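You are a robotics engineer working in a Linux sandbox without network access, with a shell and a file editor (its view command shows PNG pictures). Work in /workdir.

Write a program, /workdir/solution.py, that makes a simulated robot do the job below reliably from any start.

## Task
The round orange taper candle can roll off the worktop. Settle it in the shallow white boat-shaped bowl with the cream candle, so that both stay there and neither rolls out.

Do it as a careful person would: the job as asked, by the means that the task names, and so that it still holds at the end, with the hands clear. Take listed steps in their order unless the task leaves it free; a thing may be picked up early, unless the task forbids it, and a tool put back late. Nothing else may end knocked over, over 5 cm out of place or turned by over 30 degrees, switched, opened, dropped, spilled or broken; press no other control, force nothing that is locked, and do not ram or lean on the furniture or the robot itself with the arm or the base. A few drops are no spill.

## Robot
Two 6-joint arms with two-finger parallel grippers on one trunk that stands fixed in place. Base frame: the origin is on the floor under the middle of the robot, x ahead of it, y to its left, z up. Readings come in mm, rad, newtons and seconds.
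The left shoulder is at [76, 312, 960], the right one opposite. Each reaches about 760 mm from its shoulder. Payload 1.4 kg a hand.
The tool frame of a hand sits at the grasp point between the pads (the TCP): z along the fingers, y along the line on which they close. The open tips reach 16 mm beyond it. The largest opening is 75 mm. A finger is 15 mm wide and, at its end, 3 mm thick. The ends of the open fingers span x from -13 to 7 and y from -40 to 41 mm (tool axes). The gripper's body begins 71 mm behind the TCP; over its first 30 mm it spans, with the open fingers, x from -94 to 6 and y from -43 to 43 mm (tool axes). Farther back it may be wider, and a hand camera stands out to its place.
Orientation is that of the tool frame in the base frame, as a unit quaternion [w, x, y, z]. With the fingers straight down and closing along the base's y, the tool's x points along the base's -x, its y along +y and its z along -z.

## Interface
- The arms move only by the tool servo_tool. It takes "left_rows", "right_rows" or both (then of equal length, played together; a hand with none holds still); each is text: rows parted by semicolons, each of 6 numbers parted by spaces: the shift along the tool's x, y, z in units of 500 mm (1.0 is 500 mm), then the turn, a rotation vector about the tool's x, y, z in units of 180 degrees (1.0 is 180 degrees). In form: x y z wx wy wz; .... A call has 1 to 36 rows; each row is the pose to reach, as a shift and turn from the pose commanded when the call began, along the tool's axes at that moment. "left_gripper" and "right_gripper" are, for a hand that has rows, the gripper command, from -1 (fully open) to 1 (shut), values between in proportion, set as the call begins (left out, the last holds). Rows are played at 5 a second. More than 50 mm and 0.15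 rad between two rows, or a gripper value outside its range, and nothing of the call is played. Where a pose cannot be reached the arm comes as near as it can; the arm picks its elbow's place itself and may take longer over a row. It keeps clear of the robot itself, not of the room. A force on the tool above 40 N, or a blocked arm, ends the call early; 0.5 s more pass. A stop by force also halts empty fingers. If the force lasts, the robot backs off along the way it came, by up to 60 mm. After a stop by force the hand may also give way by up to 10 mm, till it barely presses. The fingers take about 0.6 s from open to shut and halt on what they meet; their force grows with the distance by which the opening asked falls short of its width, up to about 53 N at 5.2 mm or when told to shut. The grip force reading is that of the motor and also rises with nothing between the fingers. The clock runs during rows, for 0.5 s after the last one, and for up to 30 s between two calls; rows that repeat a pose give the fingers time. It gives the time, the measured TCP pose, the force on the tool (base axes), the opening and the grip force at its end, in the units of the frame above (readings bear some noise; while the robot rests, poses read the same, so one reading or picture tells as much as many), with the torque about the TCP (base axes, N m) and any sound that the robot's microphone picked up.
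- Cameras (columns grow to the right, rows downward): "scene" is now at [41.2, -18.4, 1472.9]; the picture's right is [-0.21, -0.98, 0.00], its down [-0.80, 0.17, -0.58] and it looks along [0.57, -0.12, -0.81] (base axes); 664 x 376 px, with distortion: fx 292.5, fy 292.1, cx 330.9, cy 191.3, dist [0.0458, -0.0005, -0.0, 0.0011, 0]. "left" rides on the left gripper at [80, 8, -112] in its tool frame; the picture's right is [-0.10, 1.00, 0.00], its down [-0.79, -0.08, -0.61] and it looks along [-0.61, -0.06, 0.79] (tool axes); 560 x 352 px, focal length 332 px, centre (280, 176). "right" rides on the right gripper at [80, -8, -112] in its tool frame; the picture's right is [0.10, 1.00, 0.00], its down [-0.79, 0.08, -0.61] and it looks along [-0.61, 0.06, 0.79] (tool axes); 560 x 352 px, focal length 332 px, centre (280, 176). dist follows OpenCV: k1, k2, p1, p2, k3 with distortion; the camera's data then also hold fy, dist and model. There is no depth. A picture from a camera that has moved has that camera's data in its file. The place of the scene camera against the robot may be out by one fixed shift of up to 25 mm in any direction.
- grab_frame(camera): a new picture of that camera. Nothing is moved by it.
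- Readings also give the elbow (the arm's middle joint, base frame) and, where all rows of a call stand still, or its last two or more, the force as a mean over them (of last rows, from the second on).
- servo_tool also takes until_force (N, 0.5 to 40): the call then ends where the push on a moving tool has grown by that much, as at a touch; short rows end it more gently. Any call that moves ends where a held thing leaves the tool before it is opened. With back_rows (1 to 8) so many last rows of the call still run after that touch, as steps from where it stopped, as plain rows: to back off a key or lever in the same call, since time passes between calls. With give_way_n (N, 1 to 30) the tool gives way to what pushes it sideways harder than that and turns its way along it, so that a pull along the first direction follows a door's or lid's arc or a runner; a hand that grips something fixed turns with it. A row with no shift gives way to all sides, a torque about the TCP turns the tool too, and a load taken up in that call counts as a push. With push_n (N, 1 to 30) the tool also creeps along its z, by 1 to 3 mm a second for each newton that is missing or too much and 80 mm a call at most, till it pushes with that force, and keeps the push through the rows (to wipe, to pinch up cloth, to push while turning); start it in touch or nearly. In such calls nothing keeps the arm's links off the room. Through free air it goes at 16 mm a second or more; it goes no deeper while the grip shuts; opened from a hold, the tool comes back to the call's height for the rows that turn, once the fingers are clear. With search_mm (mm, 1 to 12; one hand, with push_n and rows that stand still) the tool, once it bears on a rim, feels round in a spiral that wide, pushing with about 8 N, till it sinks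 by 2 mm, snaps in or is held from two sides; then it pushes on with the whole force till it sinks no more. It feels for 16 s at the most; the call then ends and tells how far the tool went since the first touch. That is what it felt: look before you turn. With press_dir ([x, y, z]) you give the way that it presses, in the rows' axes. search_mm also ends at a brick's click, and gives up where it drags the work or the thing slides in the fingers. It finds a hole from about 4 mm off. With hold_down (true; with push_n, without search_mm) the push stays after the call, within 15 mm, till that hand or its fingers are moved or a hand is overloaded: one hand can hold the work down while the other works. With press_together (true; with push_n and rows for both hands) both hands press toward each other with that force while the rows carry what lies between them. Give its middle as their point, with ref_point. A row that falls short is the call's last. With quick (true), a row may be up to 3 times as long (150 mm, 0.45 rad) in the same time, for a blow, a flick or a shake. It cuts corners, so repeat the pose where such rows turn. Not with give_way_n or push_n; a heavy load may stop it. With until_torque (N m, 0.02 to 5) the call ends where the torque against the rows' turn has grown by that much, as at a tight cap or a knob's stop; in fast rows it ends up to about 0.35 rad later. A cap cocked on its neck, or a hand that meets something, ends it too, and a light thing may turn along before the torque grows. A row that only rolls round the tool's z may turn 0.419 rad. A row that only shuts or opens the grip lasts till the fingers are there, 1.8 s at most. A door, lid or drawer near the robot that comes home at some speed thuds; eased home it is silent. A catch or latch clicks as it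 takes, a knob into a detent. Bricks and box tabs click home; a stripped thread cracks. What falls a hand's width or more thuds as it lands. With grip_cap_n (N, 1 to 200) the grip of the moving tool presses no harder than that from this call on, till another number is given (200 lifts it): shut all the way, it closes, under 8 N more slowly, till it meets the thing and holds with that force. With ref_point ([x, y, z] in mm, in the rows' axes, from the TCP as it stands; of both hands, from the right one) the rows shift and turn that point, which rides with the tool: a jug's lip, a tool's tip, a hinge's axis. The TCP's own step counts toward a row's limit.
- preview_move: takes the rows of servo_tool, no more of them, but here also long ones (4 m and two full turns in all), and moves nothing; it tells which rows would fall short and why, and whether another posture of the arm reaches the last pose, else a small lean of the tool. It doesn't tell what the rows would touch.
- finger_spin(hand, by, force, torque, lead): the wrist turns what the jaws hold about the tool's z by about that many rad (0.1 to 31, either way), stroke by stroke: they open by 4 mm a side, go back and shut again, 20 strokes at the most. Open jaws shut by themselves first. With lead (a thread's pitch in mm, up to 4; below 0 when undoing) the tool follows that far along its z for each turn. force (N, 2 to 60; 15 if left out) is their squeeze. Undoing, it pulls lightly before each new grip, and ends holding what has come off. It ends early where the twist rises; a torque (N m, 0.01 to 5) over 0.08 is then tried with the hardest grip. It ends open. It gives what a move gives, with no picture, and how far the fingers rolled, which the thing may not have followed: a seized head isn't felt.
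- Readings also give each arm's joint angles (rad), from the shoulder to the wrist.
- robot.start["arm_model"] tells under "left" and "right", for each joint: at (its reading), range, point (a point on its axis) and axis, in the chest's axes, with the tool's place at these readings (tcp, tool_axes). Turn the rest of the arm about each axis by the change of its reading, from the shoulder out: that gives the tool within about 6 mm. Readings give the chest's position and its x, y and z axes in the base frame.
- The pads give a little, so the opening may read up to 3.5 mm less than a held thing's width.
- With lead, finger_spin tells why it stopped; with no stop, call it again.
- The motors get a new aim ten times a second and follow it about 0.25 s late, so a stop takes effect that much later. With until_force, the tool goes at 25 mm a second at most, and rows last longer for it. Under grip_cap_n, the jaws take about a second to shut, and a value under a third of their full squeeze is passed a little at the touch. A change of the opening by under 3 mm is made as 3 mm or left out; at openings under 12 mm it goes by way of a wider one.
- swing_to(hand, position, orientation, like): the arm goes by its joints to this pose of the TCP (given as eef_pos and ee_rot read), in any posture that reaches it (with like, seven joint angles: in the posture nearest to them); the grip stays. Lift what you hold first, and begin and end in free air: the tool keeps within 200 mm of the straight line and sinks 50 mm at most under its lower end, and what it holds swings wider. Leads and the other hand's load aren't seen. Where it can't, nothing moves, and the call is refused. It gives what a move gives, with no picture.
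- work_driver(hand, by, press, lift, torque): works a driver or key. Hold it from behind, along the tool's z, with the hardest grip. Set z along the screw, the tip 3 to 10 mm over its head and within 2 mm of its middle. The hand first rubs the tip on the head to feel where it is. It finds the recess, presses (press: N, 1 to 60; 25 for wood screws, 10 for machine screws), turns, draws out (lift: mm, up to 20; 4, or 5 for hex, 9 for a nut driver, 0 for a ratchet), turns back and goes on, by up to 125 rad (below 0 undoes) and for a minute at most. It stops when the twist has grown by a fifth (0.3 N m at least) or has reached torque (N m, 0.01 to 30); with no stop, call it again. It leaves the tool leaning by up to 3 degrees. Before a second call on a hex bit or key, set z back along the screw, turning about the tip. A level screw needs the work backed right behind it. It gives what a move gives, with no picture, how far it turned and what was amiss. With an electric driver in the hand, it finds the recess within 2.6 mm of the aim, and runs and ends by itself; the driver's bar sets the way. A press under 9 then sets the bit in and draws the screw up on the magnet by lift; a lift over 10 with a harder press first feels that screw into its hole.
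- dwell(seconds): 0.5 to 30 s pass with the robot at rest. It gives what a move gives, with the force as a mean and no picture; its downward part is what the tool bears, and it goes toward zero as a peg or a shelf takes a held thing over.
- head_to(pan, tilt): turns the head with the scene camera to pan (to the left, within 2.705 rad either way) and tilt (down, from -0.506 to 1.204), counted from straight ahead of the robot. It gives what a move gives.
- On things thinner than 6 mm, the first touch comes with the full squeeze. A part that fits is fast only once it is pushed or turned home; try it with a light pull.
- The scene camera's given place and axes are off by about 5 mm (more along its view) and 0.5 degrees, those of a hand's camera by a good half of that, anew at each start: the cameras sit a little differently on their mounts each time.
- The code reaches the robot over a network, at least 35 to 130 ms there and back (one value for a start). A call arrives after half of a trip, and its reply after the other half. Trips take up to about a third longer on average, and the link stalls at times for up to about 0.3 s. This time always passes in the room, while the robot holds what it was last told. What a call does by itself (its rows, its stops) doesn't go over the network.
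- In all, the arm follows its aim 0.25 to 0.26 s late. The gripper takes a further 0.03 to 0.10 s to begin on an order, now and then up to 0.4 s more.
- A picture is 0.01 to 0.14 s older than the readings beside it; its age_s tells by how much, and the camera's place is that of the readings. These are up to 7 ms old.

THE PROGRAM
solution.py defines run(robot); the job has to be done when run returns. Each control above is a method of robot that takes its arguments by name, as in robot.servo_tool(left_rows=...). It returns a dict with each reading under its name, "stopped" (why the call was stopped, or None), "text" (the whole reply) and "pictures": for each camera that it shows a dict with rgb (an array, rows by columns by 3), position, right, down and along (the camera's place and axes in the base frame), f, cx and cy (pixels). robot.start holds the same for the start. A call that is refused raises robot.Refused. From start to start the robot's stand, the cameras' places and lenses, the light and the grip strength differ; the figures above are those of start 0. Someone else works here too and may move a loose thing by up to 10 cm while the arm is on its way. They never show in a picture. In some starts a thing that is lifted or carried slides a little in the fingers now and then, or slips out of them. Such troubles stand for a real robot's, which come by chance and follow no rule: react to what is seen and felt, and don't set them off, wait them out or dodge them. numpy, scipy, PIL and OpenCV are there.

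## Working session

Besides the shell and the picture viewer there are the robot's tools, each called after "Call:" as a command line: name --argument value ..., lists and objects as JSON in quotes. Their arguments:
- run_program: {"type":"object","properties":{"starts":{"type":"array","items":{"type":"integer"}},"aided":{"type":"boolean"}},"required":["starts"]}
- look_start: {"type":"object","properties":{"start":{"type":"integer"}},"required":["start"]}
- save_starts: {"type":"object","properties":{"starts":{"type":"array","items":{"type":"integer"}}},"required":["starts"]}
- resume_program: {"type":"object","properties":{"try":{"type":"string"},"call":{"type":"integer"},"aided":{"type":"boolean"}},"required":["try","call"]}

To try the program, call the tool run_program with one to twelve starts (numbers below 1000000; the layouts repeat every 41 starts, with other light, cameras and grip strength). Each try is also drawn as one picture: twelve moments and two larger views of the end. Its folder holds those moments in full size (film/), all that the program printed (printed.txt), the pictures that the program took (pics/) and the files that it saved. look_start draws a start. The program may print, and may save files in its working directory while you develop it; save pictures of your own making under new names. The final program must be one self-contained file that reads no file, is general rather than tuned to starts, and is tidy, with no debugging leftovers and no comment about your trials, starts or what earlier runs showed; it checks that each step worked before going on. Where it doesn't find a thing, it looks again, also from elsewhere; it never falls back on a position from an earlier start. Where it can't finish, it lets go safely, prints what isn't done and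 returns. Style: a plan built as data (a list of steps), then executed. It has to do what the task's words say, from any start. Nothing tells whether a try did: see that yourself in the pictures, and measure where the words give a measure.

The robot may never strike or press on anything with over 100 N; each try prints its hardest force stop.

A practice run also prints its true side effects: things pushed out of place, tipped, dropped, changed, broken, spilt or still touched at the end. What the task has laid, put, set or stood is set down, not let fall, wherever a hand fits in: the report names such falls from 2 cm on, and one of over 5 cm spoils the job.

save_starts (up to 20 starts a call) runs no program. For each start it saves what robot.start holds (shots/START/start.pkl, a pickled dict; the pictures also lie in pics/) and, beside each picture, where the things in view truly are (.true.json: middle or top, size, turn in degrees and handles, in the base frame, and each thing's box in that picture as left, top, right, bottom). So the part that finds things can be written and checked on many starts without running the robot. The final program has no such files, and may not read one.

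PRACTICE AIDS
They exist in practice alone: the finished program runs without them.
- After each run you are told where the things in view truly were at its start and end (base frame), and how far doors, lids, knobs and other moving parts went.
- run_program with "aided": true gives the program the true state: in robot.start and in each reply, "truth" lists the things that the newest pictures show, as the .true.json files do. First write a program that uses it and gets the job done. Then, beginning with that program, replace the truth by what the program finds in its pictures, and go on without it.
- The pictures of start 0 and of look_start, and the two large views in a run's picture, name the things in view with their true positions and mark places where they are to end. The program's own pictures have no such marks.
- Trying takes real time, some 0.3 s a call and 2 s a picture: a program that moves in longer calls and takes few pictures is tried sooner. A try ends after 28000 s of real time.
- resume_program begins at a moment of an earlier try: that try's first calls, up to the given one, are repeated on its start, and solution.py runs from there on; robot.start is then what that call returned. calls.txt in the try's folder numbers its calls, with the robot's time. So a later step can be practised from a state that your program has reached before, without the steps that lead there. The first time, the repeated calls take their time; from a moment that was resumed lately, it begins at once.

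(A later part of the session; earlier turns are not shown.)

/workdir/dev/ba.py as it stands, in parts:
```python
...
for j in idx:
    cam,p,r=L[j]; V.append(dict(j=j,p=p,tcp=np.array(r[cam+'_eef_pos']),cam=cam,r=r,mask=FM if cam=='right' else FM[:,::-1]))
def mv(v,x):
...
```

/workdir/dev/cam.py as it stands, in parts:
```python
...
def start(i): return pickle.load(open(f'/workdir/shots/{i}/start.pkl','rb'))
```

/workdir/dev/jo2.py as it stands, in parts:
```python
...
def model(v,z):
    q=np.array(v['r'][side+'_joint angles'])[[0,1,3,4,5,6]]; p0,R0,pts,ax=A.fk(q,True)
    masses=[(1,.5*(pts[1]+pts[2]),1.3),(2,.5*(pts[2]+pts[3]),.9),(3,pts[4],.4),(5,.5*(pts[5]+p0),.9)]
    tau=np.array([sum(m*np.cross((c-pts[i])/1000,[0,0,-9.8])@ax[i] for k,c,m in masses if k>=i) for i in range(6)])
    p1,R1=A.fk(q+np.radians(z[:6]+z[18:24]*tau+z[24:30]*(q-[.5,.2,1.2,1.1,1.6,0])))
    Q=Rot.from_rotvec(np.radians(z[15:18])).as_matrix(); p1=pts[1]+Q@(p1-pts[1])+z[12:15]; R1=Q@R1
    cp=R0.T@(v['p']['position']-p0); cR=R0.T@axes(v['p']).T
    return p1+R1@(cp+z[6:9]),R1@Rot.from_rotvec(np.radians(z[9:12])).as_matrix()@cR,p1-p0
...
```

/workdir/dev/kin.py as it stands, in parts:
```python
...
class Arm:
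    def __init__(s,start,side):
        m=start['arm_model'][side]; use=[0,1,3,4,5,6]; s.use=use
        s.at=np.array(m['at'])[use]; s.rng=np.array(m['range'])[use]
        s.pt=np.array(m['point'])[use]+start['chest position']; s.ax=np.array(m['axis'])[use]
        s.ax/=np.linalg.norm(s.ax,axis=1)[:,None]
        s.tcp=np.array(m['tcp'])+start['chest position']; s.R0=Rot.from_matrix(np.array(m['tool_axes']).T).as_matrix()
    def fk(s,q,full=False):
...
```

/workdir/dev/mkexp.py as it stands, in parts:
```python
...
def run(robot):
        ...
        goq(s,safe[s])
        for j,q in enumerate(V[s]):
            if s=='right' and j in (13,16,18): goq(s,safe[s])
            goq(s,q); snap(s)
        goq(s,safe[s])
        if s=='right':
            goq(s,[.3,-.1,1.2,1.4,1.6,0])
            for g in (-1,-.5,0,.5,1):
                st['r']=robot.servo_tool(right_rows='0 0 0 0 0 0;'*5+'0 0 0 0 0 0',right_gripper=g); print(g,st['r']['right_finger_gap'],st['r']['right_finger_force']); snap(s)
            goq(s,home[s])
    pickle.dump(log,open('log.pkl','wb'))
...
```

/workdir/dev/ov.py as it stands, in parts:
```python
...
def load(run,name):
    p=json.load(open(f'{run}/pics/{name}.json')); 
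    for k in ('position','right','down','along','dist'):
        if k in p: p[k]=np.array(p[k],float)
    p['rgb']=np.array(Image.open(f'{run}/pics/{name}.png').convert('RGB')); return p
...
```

```bash
cd /workdir/dev; cat > p1_model.py <<'E'
"""Settle the orange taper candle in the boat-shaped bowl, with the cream candle.

One Gaussian belief holds the places of the things together with the errors of the arms and
cameras; every picture refines it by matching outlines to edges. Grips and arm poses are
searched against that belief for reach and clearance. Units: mm and rad, in the base frame.
"""
import cv2
import numpy as np
from scipy import ndimage
from scipy.spatial import cKDTree
from scipy.spatial.transform import Rotation

DEG = np.pi / 180
UP = np.array([0.0, 0.0, 1.0])
RNG = np.random.default_rng(0)

# ------------------------------------------------------------------ shapes

# A candle's frame sits at its middle, with x toward the wick. Rows: x, radius.
CANDLE_PROFILE = np.array([(-120, 9.7), (-85, 10.0), (20, 9.1), (60, 7.9), (109, 5.6), (120, 2.0)])
CANDLE_X = np.linspace(-114, 116, 24)
CANDLE_R = np.interp(CANDLE_X, *CANDLE_PROFILE.T)
LYING_HEIGHT, LYING_SLOPE = 8.6, -1.4 * DEG

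# The bowl's frame sits under its middle, with x along its length. Its sides dip under its ends.
BOWL_RADII, BOWL_HEIGHT, BOWL_DIP, BOWL_WALL = np.array([154.4, 107.4]), 94.0, 11.8, 4.0
BOWL_PROFILE = np.array([(0, 0), (.4, .001), (.58, .05), (.65, .1), (.735, .2), (.795, .3),
                         (.845, .4), (.885, .5), (.915, .6), (.965, .8), (1, 1)])

# The worktop's frame sits at its front right corner: x inward along the cabinet, y to the left.
USUAL_WORKTOP_HEIGHT, WORKTOP_THICKNESS = 900.0, 40.0

# A finger's cross-sections in the tool frame. Rows: z, thickness, least x.
FINGER = [(14, 3, -9), (7, 4, -13), (0, 5, -17), (-8, 7, -25), (-17, 10, -35), (-27, 14, -47),
          (-38, 18, -60), (-48, 22, -72), (-57, 25, -90)]
FINGER_CORNER = np.array([5.5, 0.0, 16.0])
FULL_OPENING = 75.0


def rim_points(angle):
    return np.stack([BOWL_RADII[0] * np.cos(angle), BOWL_RADII[1] * np.sin(angle),
                     BOWL_HEIGHT - BOWL_DIP * np.sin(angle) ** 2], -1)


def bowl_section(points):
    """For points in the bowl's frame: share of the way out to the rim, and wall and rim heights."""
    unit = points[..., :2] / BOWL_RADII
    share = np.linalg.norm(unit, axis=-1) + 1e-9
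    rim = BOWL_HEIGHT - BOWL_DIP * (unit[..., 1] / share) ** 2
    return share, rim * np.interp(share, *BOWL_PROFILE.T), rim


class BowlField:
    """Distance from points in the bowl's frame to its shell."""
    STEP, CORNER, FAR = 5.0, np.array([-240.0, -190.0, -10.0]), 80.0

    def __init__(self):
        rim = rim_points(np.linspace(0, 2 * np.pi, 200, endpoint=False))
        at = np.linspace(0, len(BOWL_PROFILE) - 1, 60)
        rings = [np.interp(at, np.arange(len(BOWL_PROFILE)), column) for column in BOWL_PROFILE.T]
        shell = np.concatenate([rim * [share, share, height] for share, height in zip(*rings)])
        grid = np.moveaxis(np.indices((97, 77, 39)), 0, -1) * self.STEP + self.CORNER
        self.table = np.minimum(cKDTree(shell).query(grid, distance_upper_bound=self.FAR)[0], self.FAR)

    def __call__(self, points):
        index = np.moveaxis((points - self.CORNER) / self.STEP, -1, 0)
        return ndimage.map_coordinates(self.table, index, order=1, cval=self.FAR)


def hand_parts(gap):
    """The hand as named groups of spheres (x, y, z, radius) in the tool frame."""
    parts = {name: [(x, sign * (gap / 2 + y), z, 2.0) for z, thick, back in FINGER
                    for x in np.linspace(4, back, (4 - back) // 12 + 2) for y in {thick - 2, 1}
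                    if y == thick - 2 or x in (4, back)]
             for name, sign in (("finger", 1), ("thumb", -1))}
    parts["body"] = [(x, y, z, 6.0) for x in np.linspace(0, -88, 7)
                     for z, half in ((-63, 44), (-80, 37), (-95, 37))
                     for y in np.linspace(-half, half, 5 if x == 0 else 2)]
    parts["wrist"] = [(-44, 0, -125, 34), (-44, 0, -160, 34), (-75, 0, -175, 36), (-50, 0, -210, 40),
                      (-44, 0, -240, 42)]
    parts["camera"] = [(x, 0, -124, 11) for x in range(-5, 75, 15)] + [(87, 0, -121, 24)]
    return {name: np.array(spheres, float) for name, spheres in parts.items()}


# ------------------------------------------------------------------ geometry, on stacks of poses

def unit(v):
    return v / (np.linalg.norm(v, axis=-1, keepdims=True) + 1e-12)


def turn(rotvec):
    return Rotation.from_rotvec(rotvec).as_matrix()


def euler(axes, *angles):
    return Rotation.from_euler(axes, np.stack(np.broadcast_arrays(*angles), -1)).as_matrix()


def inverse(rot):
    return np.swapaxes(rot, -1, -2)


def rotate(rot, v):
    return (rot @ v[..., None])[..., 0]


def out_of(frame, points):
    """Points given in a frame (origin, axes), expressed in its parent."""
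    return points @ inverse(frame[1]) + frame[0][..., None, :]


def into(frame, points):
    return (points - frame[0][..., None, :]) @ frame[1]


def direction(azimuth, slope):
    return np.stack([np.cos(azimuth) * np.cos(slope), np.sin(azimuth) * np.cos(slope), np.sin(slope)], -1)


def line_values(middle, axis):
    """A candle as the belief stores it: middle, azimuth and slope."""
    return np.concatenate([middle, np.arctan2(axis[..., 1:2], axis[..., :1]), np.arcsin(axis[..., 2:])], -1)


def candle_spine(middle, axis):
    return middle[..., None, :] + CANDLE_X[:, None] * axis[..., None, :]


def candle_distance(points, middle, axis):
    along = np.clip((points - middle) @ axis, CANDLE_X[0], CANDLE_X[-1])
    offset = points - middle - along[..., None] * axis
    return np.linalg.norm(offset, axis=-1) - np.interp(along, *CANDLE_PROFILE.T)


def evolve(cost, crowd, spread, rounds=14, low=-np.inf, high=np.inf):
    """Minimise cost, which rates a stack of vectors, beginning with the given crowd."""
    costs = np.concatenate([cost(part) for part in np.array_split(crowd, len(crowd) // 3000 + 1)])
    for k in range(rounds):
        best = np.argsort(costs)[:24]
        a, b, c = crowd[best][RNG.integers(0, len(best), (3, 240))]
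        noise = RNG.normal(size=a.shape) * spread * RNG.uniform(0.2, 1, (len(a), 1)) * 0.1 ** (k / rounds)
        children = np.clip(a + RNG.uniform(0, 0.8, (len(a), 1)) * (b - c) + noise, low, high)
        crowd, costs = np.r_[crowd[best], children], np.r_[costs[best], cost(children)]
    return crowd[np.argmin(costs)], costs.min()


class Chain:
    """The kinematics of one arm, as its motors read."""
    JOINTS = [0, 1, 3, 4, 5, 6]
    LIMIT_MARGIN, LEAST_ELBOW_BEND = 0.09, 0.62

    def __init__(self, start, side):
        model = start["arm_model"][side]
        chest = np.array(start["chest position"]), np.array(start["chest axes"], float).T
        self.at = np.array(model["at"])[self.JOINTS]
        self.points = out_of(chest, np.array(model["point"])[self.JOINTS])
        self.axes = unit(np.array(model["axis"])[self.JOINTS]) @ chest[1].T
        self.tcp = out_of(chest, np.array([model["tcp"]]))[0]
        self.tool = Rotation.from_matrix(chest[1] @ np.array(model["tool_axes"]).T).as_matrix()
        self.low, self.high = (np.array(model["range"])[self.JOINTS] + [self.LIMIT_MARGIN, -self.LIMIT_MARGIN]).T
        self.low[2] = self.LEAST_ELBOW_BEND
        self.home = np.array([0.0, 0.14, 2.06, np.pi - 2.2, np.pi / 2, 0.0])

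    def links(self, q):
        """Tool position and axes, and each joint's point and axis."""
        rot, shift, points, axes = np.tile(np.eye(3), (len(q), 1, 1)), np.zeros((len(q), 3)), [], []
        for angle, point, axis in zip((q - self.at).T, self.points, self.axes):
            points.append(rot @ point + shift)
            axes.append(rot @ axis)
            rot = rot @ turn(angle[:, None] * axis)
            shift = points[-1] - rot @ point
        return rot @ self.tcp + shift, rot @ self.tool, np.stack(points, 1), np.stack(axes, 1)

    def true_links(self, q, errors):
        """The same with the arm's errors: joint offsets, which move the tool least at home, and a shift."""
        offsets = np.atleast_2d(errors)[:, :6]
        shift = errors[..., 6:9] + self.links(self.home[None])[0] - self.links(self.home + offsets)[0]
        position, rot, points, axes = self.links(q + offsets)
        return position + shift, rot, points + shift[:, None], axes

    def solve(self, position, rot, errors, seed=None):
        """Joint readings that truly put the tool at these poses, and by how much they miss."""
        offsets = errors[:6]
        position = position - self.true_links(self.home[None], errors)[0] + self.links((self.home + offsets)[None])[0]
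        q = np.tile([0.3, 0.6, 1.0, 0.8, np.pi / 2, 0.0] if seed is None else seed, (len(position), 1))
        for _ in range(12):
            at, tool, points, axes = self.links(q + offsets)
            miss = np.c_[position - at, 200 * Rotation.from_matrix(rot @ inverse(tool)).as_rotvec()]
            effect = np.concatenate([np.cross(axes, at[:, None] - points), 200 * axes], 2)
            step = np.linalg.solve(effect @ inverse(effect) + 100 * np.eye(6), effect @ miss[..., None])[..., 0]
            step *= 0.5 / np.maximum(0.5, np.abs(step).max(1, keepdims=True))
            q = np.clip(q + step, self.low, self.high)
        return q, np.linalg.norm(miss, axis=1)


def joints_of(reading, side):
    return np.array(reading[side + "_joint angles"])[Chain.JOINTS]


def tool_of(reading, side):
    w, x, y, z = reading[side + "_ee_rot"]
    return np.array(reading[side + "_eef_pos"]), Rotation.from_quat([x, y, z, w]).as_matrix()


E
cat > p2_see.py <<'E'
# ------------------------------------------------------------------ belief

ARM_DOUBT = np.r_[np.array([0.5, 0.6, 0.6, 4, 3.5, 3.5]) * DEG, [5] * 3, [2] * 3, [0.3 * DEG] * 3]
DOUBT = {
    "scene": np.r_[[14] * 3, [0.5 * DEG] * 3],      # the head camera's shift and turn
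    "right": ARM_DOUBT,                             # joint offsets, shift, the camera's shift and turn
    "left": ARM_DOUBT,
    "play": np.r_[[1.0] * 3, [0.3 * DEG] * 3],      # what differs from picture to picture
    "height": np.array([50.0]),                     # of the worktop
    "worktop": np.array([30, 30, 5 * DEG]),
    "bowl": np.array([30, 30, 10 * DEG]),
    "cream": np.array([5, 5, 4, 3 * DEG, 3 * DEG]),  # in the bowl's frame
    "candle": np.array([30, 30, 0.5, 10 * DEG, 0.3 * DEG]),  # over the worktop, or in the hand that holds it
}
ENDS = np.cumsum([len(doubt) for doubt in DOUBT.values()])
AT = {name: slice(end - len(doubt), end) for (name, doubt), end in zip(DOUBT.items(), ENDS)}
FREE_CANDLE_DOUBT = np.array([8, 8, 8, 5 * DEG, 5 * DEG])


class Belief:
    """Mean and covariance of all that is estimated. Methods with x take a stack of states."""

    def __init__(self, chains):
        self.chains = chains
        self.mean = np.zeros(ENDS[-1])
        self.mean[AT["height"]] = USUAL_WORKTOP_HEIGHT
        self.cov = np.diag(np.concatenate(list(DOUBT.values())) ** 2)
        self.known = set()
        self.holder = None

    def __getitem__(self, name):
        return self.mean[AT[name]]

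    def reset(self, name, value, doubt):
        self.mean, self.cov = self.mean.copy(), self.cov.copy()
        self.mean[AT[name]] = value
        self.cov[AT[name]] = self.cov[:, AT[name]] = 0
        self.loosen(name, doubt)

    def loosen(self, name, doubt):
        self.cov[AT[name], AT[name]] += np.diag(np.square(doubt))

    def hand(self, side, q, x=None):
        errors = self[side] if x is None else x[:, AT[side]]
        return self.chains[side].true_links(np.atleast_2d(q), errors)[:2]

    def frame(self, thing, x=None):
        """Of the bowl or the worktop."""
        x = self.mean[None] if x is None else x
        values = x[:, AT[thing]]
        return np.c_[values[:, :2], x[:, AT["height"]]], turn(values[:, 2:] * UP)

    def line(self, thing, reading=None, x=None):
        """Middle and axis of a candle."""
        x = self.mean[None] if x is None else x
        values = x[:, AT[thing]]
        middle, axis = values[:, :3], direction(values[:, 3], values[:, 4])
        if thing == "candle" and not self.holder:
            return middle + x[:, AT["height"]] * UP, axis
        origin, rot = (self.frame("bowl", x) if thing == "cream"
                       else self.hand(self.holder, joints_of(reading, self.holder), x))
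        return origin + rotate(rot, middle), rotate(rot, axis)


# ------------------------------------------------------------------ pictures

class Edges:
    """The edges of one channel of a picture, looked up by place and by the way they rise."""
    SECTORS = 16

    def __init__(self, channel, least, allowed=True):
        gy, gx = (ndimage.gaussian_filter(channel, 0.9, order=order) for order in ((1, 0), (0, 1)))
        size = np.hypot(gx, gy)
        v, u = np.nonzero((size > max(least, 3 * np.percentile(size, 25))) & allowed)
        way = unit(np.c_[gx[v, u], gy[v, u]])
        ahead, behind = (ndimage.map_coordinates(size, [v + s * way[:, 1], u + s * way[:, 0]], order=1,
                                                 mode="nearest") for s in (1, -1))
        peak = (size[v, u] >= ahead) & (size[v, u] > behind)
        ridge = np.zeros(size.shape, np.uint8)
        ridge[v[peak], u[peak]] = 1
        _, labels, stats, _ = cv2.connectedComponentsWithStats(ridge)
        keep = peak & (stats[labels[v, u], cv2.CC_STAT_AREA] >= 6)
        shift = (ahead - behind)[keep] / (4 * size[v, u] - 2 * ahead - 2 * behind)[keep]
        self.pixels, self.way, self.shape = np.c_[u, v][keep], way[keep], size.shape
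        self.places = np.r_[self.pixels + shift[:, None] * self.way, [[1e4, 1e4]]]
        self.tables = {}

    def table(self, signed):
        """For each sector and pixel, the index of the nearest edge that rises that way."""
        if signed not in self.tables:
            table = np.full((self.SECTORS, *self.shape), -1, np.int32)
            for k, angle in enumerate(np.arange(self.SECTORS) * 2 * np.pi / self.SECTORS):
                agree = self.way @ [np.cos(angle), np.sin(angle)]
                chosen = np.flatnonzero((agree if signed else np.abs(agree)) > np.cos(24 * DEG))
                if len(chosen):
                    free = np.ones(self.shape, np.uint8)
                    free[self.pixels[chosen, 1], self.pixels[chosen, 0]] = 0
                    labels = cv2.distanceTransformWithLabels(free, cv2.DIST_L2, 5, labelType=cv2.DIST_LABEL_PIXEL)[1]
                    table[k] = chosen[labels - 1]
            self.tables[signed] = table
        return self.tables[signed]

    def nearest(self, rows, columns, normals, signed):
        angle = np.arctan2(normals[..., 1], normals[..., 0])
        sector = np.rint(angle * self.SECTORS / (2 * np.pi)).astype(int) % self.SECTORS
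        return self.places[self.table(signed)[sector, rows, columns]]


class Picture:
    """One picture, with its edges and with what the robot itself covers."""

    def __init__(self, camera, data, reading, belief):
        self.camera, self.data, self.reading, self.belief = camera, data, reading, belief
        red, green, blue = np.moveaxis(data["rgb"].astype(np.float32), -1, 0)
        grey = (red + green + blue) / 3
        level = np.percentile(grey, 85)
        soft = [ndimage.gaussian_filter(c, 0.8) for c in (red, green, blue)]
        self.orange = (soft[0] > 1.45 * soft[1] + 4) & (soft[0] > 1.7 * soft[2] + 4) & (soft[1] > 0.85 * soft[2])
        self.orange = ndimage.binary_opening(self.orange)
        near_orange = ndimage.binary_dilation(self.orange, iterations=3)
        light = Edges(grey / level, 0.012)
        self.edges = {"bowl": light, "worktop": light,
                      "candle": Edges((red - green) / level, 0.015, near_orange),
                      "cream": Edges((0.5 * (red + green) - blue) / level, 0.008, ~near_orange)}
        self.shape = grey.shape
        self.covered = self.robot_mask()

    def eye(self, x):
        """The camera's frame under each state."""
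        position = np.array(self.data["position"], float)
        rot = np.array([self.data[key] for key in ("right", "down", "along")], float).T
        if self.camera == "scene":
            errors = x[:, AT["scene"]] + 0.3 * x[:, AT["play"]]
            return position + errors[:, :3], turn(errors[:, 3:]) @ rot
        q = joints_of(self.reading, self.camera)
        read_at, read_rot = (part[0] for part in self.belief.chains[self.camera].links(q[None])[:2])
        at, tool = self.belief.hand(self.camera, q, x)
        mount, play = x[:, AT[self.camera]][:, 9:], x[:, AT["play"]]
        if self.belief.holder != self.camera or self.moves_with_play:
            at, tool = at + play[:, :3], turn(play[:, 3:]) @ tool
        return (at + rotate(tool, (position - read_at) @ read_rot + mount[:, :3]),
                tool @ turn(mount[:, 3:]) @ read_rot.T @ rot)

    def project(self, eye, points):
        """Pixels and depths."""
        local = into(eye, points)
        depth = local[..., 2]
        a, b = (np.clip(local[..., k] / np.maximum(depth, 10), -3, 3) for k in (0, 1))
        if "dist" in self.data:
            k1, k2, p1, p2, k3 = self.data["dist"]
            r = a * a + b * b
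            gain = 1 + r * (k1 + r * (k2 + r * k3))
            a, b = a * gain + 2 * p1 * a * b + p2 * (r + 2 * a * a), b * gain + p1 * (r + 2 * b * b) + 2 * p2 * a * b
        f = self.data["f"]
        return np.stack([f * a + self.data["cx"], self.data.get("fy", f) * b + self.data["cy"]], -1), depth

    def on_level(self, pixels, height):
        """Where the rays of these pixels meet a level plane."""
        f = self.data["f"]
        matrix = np.array([[f, 0, self.data["cx"]], [0, self.data.get("fy", f), self.data["cy"]], [0, 0, 1]])
        flat = cv2.undistortPoints(pixels[:, None].astype(float), matrix, np.array(self.data.get("dist", [0.0] * 5)))
        origin, rot = (part[0] for part in self.eye(self.belief.mean[None]))
        rays = np.c_[flat[:, 0], np.ones(len(flat))] @ rot.T
        return origin + rays * ((height - origin[2]) / np.minimum(rays[:, 2], -0.05))[:, None]

    def robot_mask(self):
        mask = np.zeros(self.shape, np.uint8)
        eye = self.eye(self.belief.mean[None])
        ring = direction(np.linspace(0, 2 * np.pi, 10), np.zeros(10))[:, :2]
        for side, chain in self.belief.chains.items():
            at, tool, joints, _ = chain.true_links(joints_of(self.reading, side)[None], self.belief[side])
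            own = side == self.camera
            groups = [(out_of((at, tool), spheres[:, :3]), spheres[:, 3] + (0.5 if own else 12))
                      for name, spheres in hand_parts(self.reading[side + "_finger_gap"]).items()
                      if not (own and name in ("wrist", "camera"))]
            groups += [(joints[:, k:k + 2], np.full(2, 58)) for k in (1, 2) if not own]
            for centres, radii in groups:
                pixels, depth = (part[0] for part in self.project(eye, centres))
                if depth.min() > 30:
                    blob = pixels[:, None] + (self.data["f"] * radii / depth)[:, None, None] * ring
                    cv2.fillConvexPoly(mask, cv2.convexHull(np.rint(blob).astype(np.int32).reshape(-1, 2)), 1)
        return mask > 0


class Outline:
    """Marks along the outline that a thing shows in a picture, under any state."""
    RINGS = np.array([(x, r * np.cos(a), r * np.sin(a)) for x, r in CANDLE_PROFILE
                      for a in np.linspace(0, 2 * np.pi, 32, endpoint=False)])

    def __init__(self, picture, thing, x, cull=True):
        self.picture, self.thing = picture, thing
        eye = picture.eye(x[None])
        if thing == "bowl":
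            angle = np.linspace(0, 2 * np.pi, 80, endpoint=False)
            self.marks, ahead = rim_points(angle), rim_points(angle + 0.01)
        elif thing == "worktop":
            steps = np.arange(15, 560, 20.0)[:, None]
            self.marks = np.r_[steps * [1, 0, 0], steps * [0, 1, 0] - WORKTOP_THICKNESS * UP]
            ahead = self.marks + np.repeat([[1, 0, 0], [0, -1, 0]], len(steps), 0)
        else:
            self.marks, ahead = self.candle_marks(x, eye)
        self.ahead = self.marks + unit(ahead - self.marks)
        if cull and thing != "bowl" and "bowl" in picture.belief.known:
            shown = ~self.behind_bowl(out_of(self.frame(x[None], eye), self.marks)[0], x, eye[0][0])
            self.marks, self.ahead = self.marks[shown], self.ahead[shown]

    def frame(self, x, eye):
        belief = self.picture.belief
        if self.thing in ("bowl", "worktop"):
            return belief.frame(self.thing, x)
        middle, axis = belief.line(self.thing, self.picture.reading, x)
        across = unit(np.cross(axis, middle - eye[0]))
        return middle, np.stack([axis, across, np.cross(axis, across)], -1)

    def candle_marks(self, x, eye, count=64):
        """Marks round the silhouette, closer together at its ends."""
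        pixels, depth = (part[0] for part in self.picture.project(eye, out_of(self.frame(x[None], eye), self.RINGS)))
        hull = cv2.convexHull(pixels.astype(np.float32), clockwise=True, returnPoints=False)[:, 0]
        corners = self.RINGS[np.r_[hull, hull[0]]]
        sides = np.diff(corners, axis=0)
        lengths = np.r_[0, np.cumsum(np.linalg.norm(sides * [1, 3, 3], axis=1))]
        at = np.linspace(0, lengths[-1], count, endpoint=False)
        marks = np.stack([np.interp(at, lengths, column) for column in corners.T], 1)
        return marks, marks + sides[np.minimum(np.searchsorted(lengths, at, "right"), len(sides)) - 1]

    def behind_bowl(self, points, x, origin):
        rays = points[:, None] + unit(origin - points)[:, None] * np.arange(6, 420, 3.0)[:, None]
        local = into(tuple(part[0] for part in self.picture.belief.frame("bowl", x[None])), rays)
        share, wall, rim = bowl_section(local)
        inside, low = (share < 1) & (local[..., 2] > wall), local[..., 2] < rim + 2
        return ((inside[:, 1:] != inside[:, :-1]) & low[:, 1:]).any(1)

    def pixels(self, x):
        """For each state and mark: its pixel, the outline's normal there, and its depth."""
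        eye = self.picture.eye(x)
        frame = self.frame(x, eye)
        pixels, depth = self.picture.project(eye, out_of(frame, self.marks))
        along = unit(self.picture.project(eye, out_of(frame, self.ahead))[0] - pixels)
        return pixels, np.stack([along[..., 1], -along[..., 0]], -1), depth

    def compare(self, x):
        """For each state and mark: its offset from the nearest like edge, its normal and depth,
        and whether it is in view."""
        pixels, normals, depth = self.pixels(x)
        height, width = self.picture.shape
        columns, rows = np.moveaxis(np.rint(pixels).astype(int), -1, 0)
        shown = (depth > 30) & (columns > 2) & (rows > 2) & (columns < width - 3) & (rows < height - 3)
        columns, rows = np.clip(columns, 0, width - 1), np.clip(rows, 0, height - 1)
        edges = self.picture.edges[self.thing].nearest(rows, columns, normals, self.thing != "bowl")
        return pixels - edges, normals, depth, shown & ~self.picture.covered[rows, columns]

    def misfit(self, x, reach):
        offsets, _, depth, shown = self.compare(x)
        reach = np.hypot(reach, 1.5 * self.picture.data["f"] / np.maximum(depth, 30))
        return np.where(shown, np.minimum(np.linalg.norm(offsets, axis=-1) / reach, 1), 0.75).sum(1)

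    def support(self, x):
        """How many marks are in view, and the share of them that lie on an edge."""
        offsets, _, depth, shown = (part[0] for part in self.compare(x[None]))
        near = np.linalg.norm(offsets, axis=-1) < np.hypot(1.5, 1.2 * self.picture.data["f"] / np.maximum(depth, 30))
        return int(shown.sum()), (near & shown).sum() / max(1, shown.sum())


def effect_on(outlines, x):
    """How each value of the state moves each mark along its normal."""
    steps = np.concatenate(list(DOUBT.values())) * 1e-3
    columns = []
    for outline in outlines:
        pixels, normals, _ = outline.pixels(np.r_[x[None], x + np.diag(steps)])
        columns.append(((pixels[1:] - pixels[0]) * normals[0]).sum(-1) / steps[:, None])
    return np.concatenate(columns, 1).T


def match(picture, things):
    """The belief's mean and covariance after this picture; the belief itself is left as it is."""
    prior, cov = picture.belief.mean, picture.belief.cov
    outlines = [Outline(picture, thing, prior) for thing in things]
    root = np.linalg.cholesky(cov)
    shown = np.concatenate([outline.compare(prior[None])[3][0] for outline in outlines])
    if not shown.any():
        return prior, cov
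    _, sizes, ways = np.linalg.svd(effect_on(outlines, prior)[shown] @ root / np.sqrt(shown.sum()), full_matrices=False)
    basis = ways[:max(1, (sizes > 0.5).sum())] @ root.T
    crowd = np.r_[np.zeros((1, len(basis))), RNG.normal(size=(int(np.clip(600 * sizes[0], 500, 12000)), len(basis)))]
    reach = np.clip(0.4 * sizes[0], 3, 7)
    best, _ = evolve(lambda z: sum(outline.misfit(prior + z @ basis, reach) for outline in outlines)
                     + 0.25 * (z * z).sum(1), crowd, 0.3, 10 if sizes[0] < 5 else 20)
    x = prior + best @ basis
    for reach in (5, 4, 3, 3, 2.5, 2.5, 2.5):
        outlines = [Outline(picture, thing, x) for thing in things]
        offsets, normals, depth, shown = (np.concatenate(parts, 1)[0]
                                          for parts in zip(*(outline.compare(x[None]) for outline in outlines)))
        per_mm = picture.data["f"] / np.maximum(depth, 30)
        trust = shown * np.maximum(0, 1 - (offsets ** 2).sum(1) / (reach ** 2 + (1.5 * per_mm) ** 2))
        weight = trust / np.hypot(1.3, 1.3 * per_mm)
        effect = effect_on(outlines, x) * weight[:, None]
        gain = np.linalg.solve(effect @ cov @ effect.T + np.eye(len(weight)), effect @ cov).T
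        x = prior + gain @ (effect @ (x - prior) - weight * (offsets * normals).sum(1))
    cov = cov - gain @ effect @ cov
    return x, (cov + cov.T) / 2


def grid(*axes):
    return np.stack(np.meshgrid(*axes, indexing="ij"), -1).reshape(-1, len(axes))


def leaning_in_bowl(feet):
    """Candles that rest in the bowl, in its frame, from rows of: the foot's x and y, and the azimuth."""
    foot = np.c_[feet[:, :2], bowl_section(feet)[1] + BOWL_WALL + 10]
    level = direction(feet[:, 2], 0 * feet[:, 2])
    spans = np.arange(60, 232, 4.0)
    share, wall, _ = bowl_section(foot[:, None] + spans[:, None] * level[:, None])
    rise = wall + 11 - foot[:, 2:]
    touches = (share < 1.03) & (np.hypot(spans, rise) < 245)
    axis = direction(feet[:, 2], np.where(touches, np.arctan2(rise, spans), -1).max(1))
    return line_values(foot + 120 * axis, axis)


def guesses(picture, thing):
    """Ways to search a whole picture for a thing. Each: a crowd of parameters, their spread,
    the map from them to the thing's values, and the doubt about what is found."""
    belief = picture.belief
    feet = grid(np.arange(-110, 111, 10), np.arange(-70, 71, 10), np.arange(0, 360, 6) * DEG)
    feet = feet[bowl_section(feet)[0] < 0.8]
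    if thing == "worktop":
        crowd = grid(np.arange(200, 700, 14), np.arange(-750, 100, 14), np.arange(-30, 31, 3) * DEG)
        corners = np.c_[crowd[:, :2], np.full(len(crowd), belief["height"])], turn(crowd[:, 2:] * UP)
        bowl = into(corners, belief.frame("bowl")[0])[:, 0]
        return [(crowd[(bowl[:, :2] > 90).all(1)], [8, 8, 2 * DEG], lambda v: v, DOUBT[thing])]
    if thing == "bowl":
        crowd = grid(np.arange(350, 900, 11), np.arange(-550, 550, 11), np.arange(0, 180, 15) * DEG)
        return [(crowd, [8, 8, 8 * DEG], lambda v: v, DOUBT[thing])]
    if thing == "cream":
        return [(feet, [6, 6, 4 * DEG], leaning_in_bowl, DOUBT[thing])]
    if belief.holder:
        spread = np.array([25, 1, 25, 1.5 * DEG, 15 * DEG])
        return [(belief[thing] + RNG.normal(size=(8000, 5)) * spread, spread / 4, lambda v: v, spread / 3)]
    rows, columns = np.nonzero(picture.orange)
    if len(rows) < 20:
        return []
    chosen = RNG.integers(0, len(rows), 15000)
    spots = picture.on_level(np.c_[columns, rows][chosen], belief["height"][0] + LYING_HEIGHT)
    azimuth = RNG.uniform(-np.pi, np.pi, len(spots))
    lying = np.c_[spots[:, :2], azimuth]
    ways = [(lying, [8, 8, 4 * DEG],
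             lambda v: np.c_[v[:, :2], np.full(len(v), LYING_HEIGHT), v[:, 2], np.full(len(v), LYING_SLOPE)],
             DOUBT[thing])]
    if "bowl" in belief.known:
        def in_bowl(v):
            values = leaning_in_bowl(v) + np.abs(v[:, 3:]) * [0, 0, 1, 0, 0]
            values[:, :3] = out_of(belief.frame("bowl"), values[:, :3])[0] - belief["height"] * UP
            return values + [0, 0, 0, belief["bowl"][2], 0]
        ways.append((np.c_[feet, RNG.uniform(0, 20, len(feet))], [6, 6, 4 * DEG, 3], in_bowl, FREE_CANDLE_DOUBT))
    return ways


def locate(picture, thing):
    """Search the picture for a thing; gives its values and their doubt, or None."""
    mean = picture.belief.mean
    found = []
    for crowd, spread, to_values, doubt in guesses(picture, thing):
        def states(parameters):
            x = np.tile(mean, (len(parameters), 1))
            x[:, AT[thing]] = to_values(parameters)
            return x
        best = crowd[len(crowd) // 2]
        for reach in (6, 3):
            outline = Outline(picture, thing, states(best[None])[0], cull=False)
            best, misfit = evolve(lambda v: outline.misfit(states(v), reach), crowd, np.array(spread))
            crowd = best + RNG.normal(size=(300, len(best))) * spread
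            if thing == "candle" and len(best) == 3:
                crowd[::2, 2] += np.pi
        found.append((misfit, to_values(best[None])[0], doubt))
    return min(found, key=lambda entry: entry[0])[1:] if found else None


ENOUGH_MARKS, GOOD_SUPPORT = 14, 0.5


def absorb(picture, things=("candle", "bowl", "cream", "worktop")):
    """Update the belief with a picture. Things that are not where they were are searched for.
    Gives the things that the picture confirms."""
    belief = picture.belief
    belief.reset("play", 0, DOUBT["play"])

    def confirmed(x, thing):
        count, share = Outline(picture, thing, x).support(x)
        return count >= ENOUGH_MARKS and share >= GOOD_SUPPORT

    seen = [thing for thing in things if thing in belief.known]
    x = match(picture, seen)[0] if seen else belief.mean
    doubtful = [thing for thing in things if thing not in seen or not confirmed(x, thing)]
    seen = [thing for thing in seen if thing not in doubtful]
    if seen:
        belief.mean, belief.cov = match(picture, seen) if doubtful else match(picture, seen)
    for thing in doubtful:
        if thing in ("cream", "worktop") and "bowl" not in seen:
            continue
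        if thing in belief.known and (thing == "worktop" or Outline(picture, thing, x).support(x)[0] < ENOUGH_MARKS):
            continue
        found = locate(picture, thing)
        if found:
            before = belief.mean, belief.cov
            belief.reset(thing, *found)
            after = match(picture, [thing])
            belief.mean, belief.cov = before
            if confirmed(after[0], thing):
                belief.mean, belief.cov = after
                belief.known.add(thing)
                seen.append(thing)
    return seen


E
sed -i 's/        if self.belief.holder != self.camera or self.moves_with_play:\n//' p2_see.py
python3 - <<'E'
s=open('p2_see.py').read()
s=s.replace("""        if self.belief.holder != self.camera or self.moves_with_play:
            at, tool = at + play[:, :3], turn(play[:, 3:]) @ tool
""","")
s=s.replace("mount, play = x[:, AT[self.camera]][:, 9:], x[:, AT[\"play\"]]","mount = x[:, AT[self.camera]][:, 9:]")
s=s.replace("""        errors = self[side] if x is None else x[:, AT[side]]
        return self.chains[side].true_links(np.atleast_2d(q), errors)[:2]
""","""        if x is None:
            return self.chains[side].true_links(np.atleast_2d(q), self[side])[:2]
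        at, tool = self.chains[side].true_links(np.atleast_2d(q), x[:, AT[side]])[:2]
        return at + x[:, AT["play"]][:, :3], turn(x[:, AT["play"]][:, 3:]) @ tool
""")
open('p2_see.py','w').write(s)
E
cat > dbg.py <<'E'
import numpy as np, cv2
from PIL import Image
def overlay(S,pic,s=1.5,crop=None,things=None):
    b=pic.belief; im=pic.data['rgb'].copy(); im[pic.covered]=(im[pic.covered]*.7+[0,0,50]).astype(np.uint8)
    im=cv2.resize(im,None,fx=s,fy=s,interpolation=cv2.INTER_CUBIC)
    for t in things or b.known:
        o=S.Outline(pic,t,b.mean); uv=o.pixels(b.mean[None])[0][0]; off,_,d,sh=(p[0] for p in o.compare(b.mean[None]))
        for (u,v),e,k in zip(uv,np.linalg.norm(off,axis=1),sh):
            if abs(u)<3e3 and abs(v)<3e3: cv2.circle(im,(int((u+.5)*s),int((v+.5)*s)),1,(0,255,0) if k and e<2 else (255,0,0) if k else (255,255,0),-1)
    if crop is not None: x,y,w,h=[int(c*s) for c in crop]; x=max(x,0);y=max(y,0); im=im[y:y+h,x:x+w]
    return im
def sheet(ims,n,path):
    h=max(i.shape[0] for i in ims); w=max(i.shape[1] for i in ims)
    W=np.zeros((h*((len(ims)+n-1)//n),w*n,3),np.uint8)
    for j,i in enumerate(ims): W[j//n*h:j//n*h+i.shape[0],j%n*w:j%n*w+i.shape[1]]=i
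    Image.fromarray(W).save(path)
E
cat > t_scene.py <<'E'
import sys,pickle,json,time,numpy as np
open('S.py','w').write(open('p1_model.py').read()+open('p2_see.py').read())
import S,dbg
np.set_printoptions(precision=1,suppress=True,linewidth=190)
ims=[]
for i in eval(sys.argv[1]):
    st=pickle.load(open(f'../shots/{i}/start.pkl','rb')); T=json.load(open(f'../shots/{i}/pics/000_scene.true.json'))['things']
    t=time.time(); b=S.Belief({s:S.Chain(st,s) for s in ('right','left')}); pic=S.Picture('scene',st['pictures']['scene'],st,b); seen=S.absorb(pic)
    d=lambda v,k:np.r_[v[:k],np.degrees(v[k:])]
    c=T[1]['centre']; rel=np.r_[b['bowl'][:2],0]
    print(i,len(seen),'h',b['height'],'bowl',d(b['bowl'],2)-[c[0],c[1],0],'cand',d(b['candle'],3)-[*rel,0,0],'cream',d(b['cream'],3),'wt',d(b['worktop'],2)-rel,[round(float(S.Outline(pic,t,b.mean).support(b.mean)[1]),2) for t in ('candle','bowl','cream','worktop')],round(time.time()-t,1))
    ims.append(dbg.overlay(S,pic,1.5,(100,50,400,280)))
dbg.sheet(ims[:6],3,'../pics/z.png')
E
python3 t_scene.py "[0,1,9,18,27,32]"
```

```text
0 4 h [935.4] bowl [-2.5  2.5 52.7] cand [-163.1  251.7    8.6 -178.9   -1.4] cream [-50.   29.2  63.6 145.6  24.4] wt [-243.7 -174.4    0.1] [1.0, 0.96, 1.0, 0.95] 2.8
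1 4 h [931.6] bowl [-4.3 17.8 51.5] cand [-161.7  253.4    8.6 -179.5   -1.4] cream [-50.9  28.8  63.5 145.9  24.1] wt [-246.  -174.2   -0.3] [1.0, 0.95, 0.98, 0.89] 2.5
9 4 h [944.2] bowl [15.3  8.2 50.4] cand [-158.7  250.4    8.6  180.7   -1.4] cream [-52.6  28.2  64.1 146.4  23.9] wt [-243.7 -171.2   -0.7] [1.0, 0.91, 1.0, 0.98] 2.3
18 4 h [897.2] bowl [140.5 167.2   3.3] cand [-275.4   80.5    8.6 -179.6   -1.4] cream [127.4  77.4  98.6 -15.3   1.2] wt [-375.  -379.9   -0.1] [0.91, 0.59, 0.56, 0.76] 2.3
27 4 h [925.8] bowl [12.2 22.3 52.4] cand [-164.4  253.2    8.6  180.8   -1.4] cream [-51.3  30.2  63.9 145.3  24.4] wt [-249.1 -175.9    0. ] [1.0, 0.96, 1.0, 0.94] 2.0
32 4 h [927.4] bowl [23.  -2.3 52.3] cand [-163.3  253.4    8.6 -179.4   -1.4] cream [-50.7  30.9  64.6 145.2  24.6] wt [-249.8 -173.1   -0.2] [0.92, 0.94, 0.98, 0.89] 2.0
```

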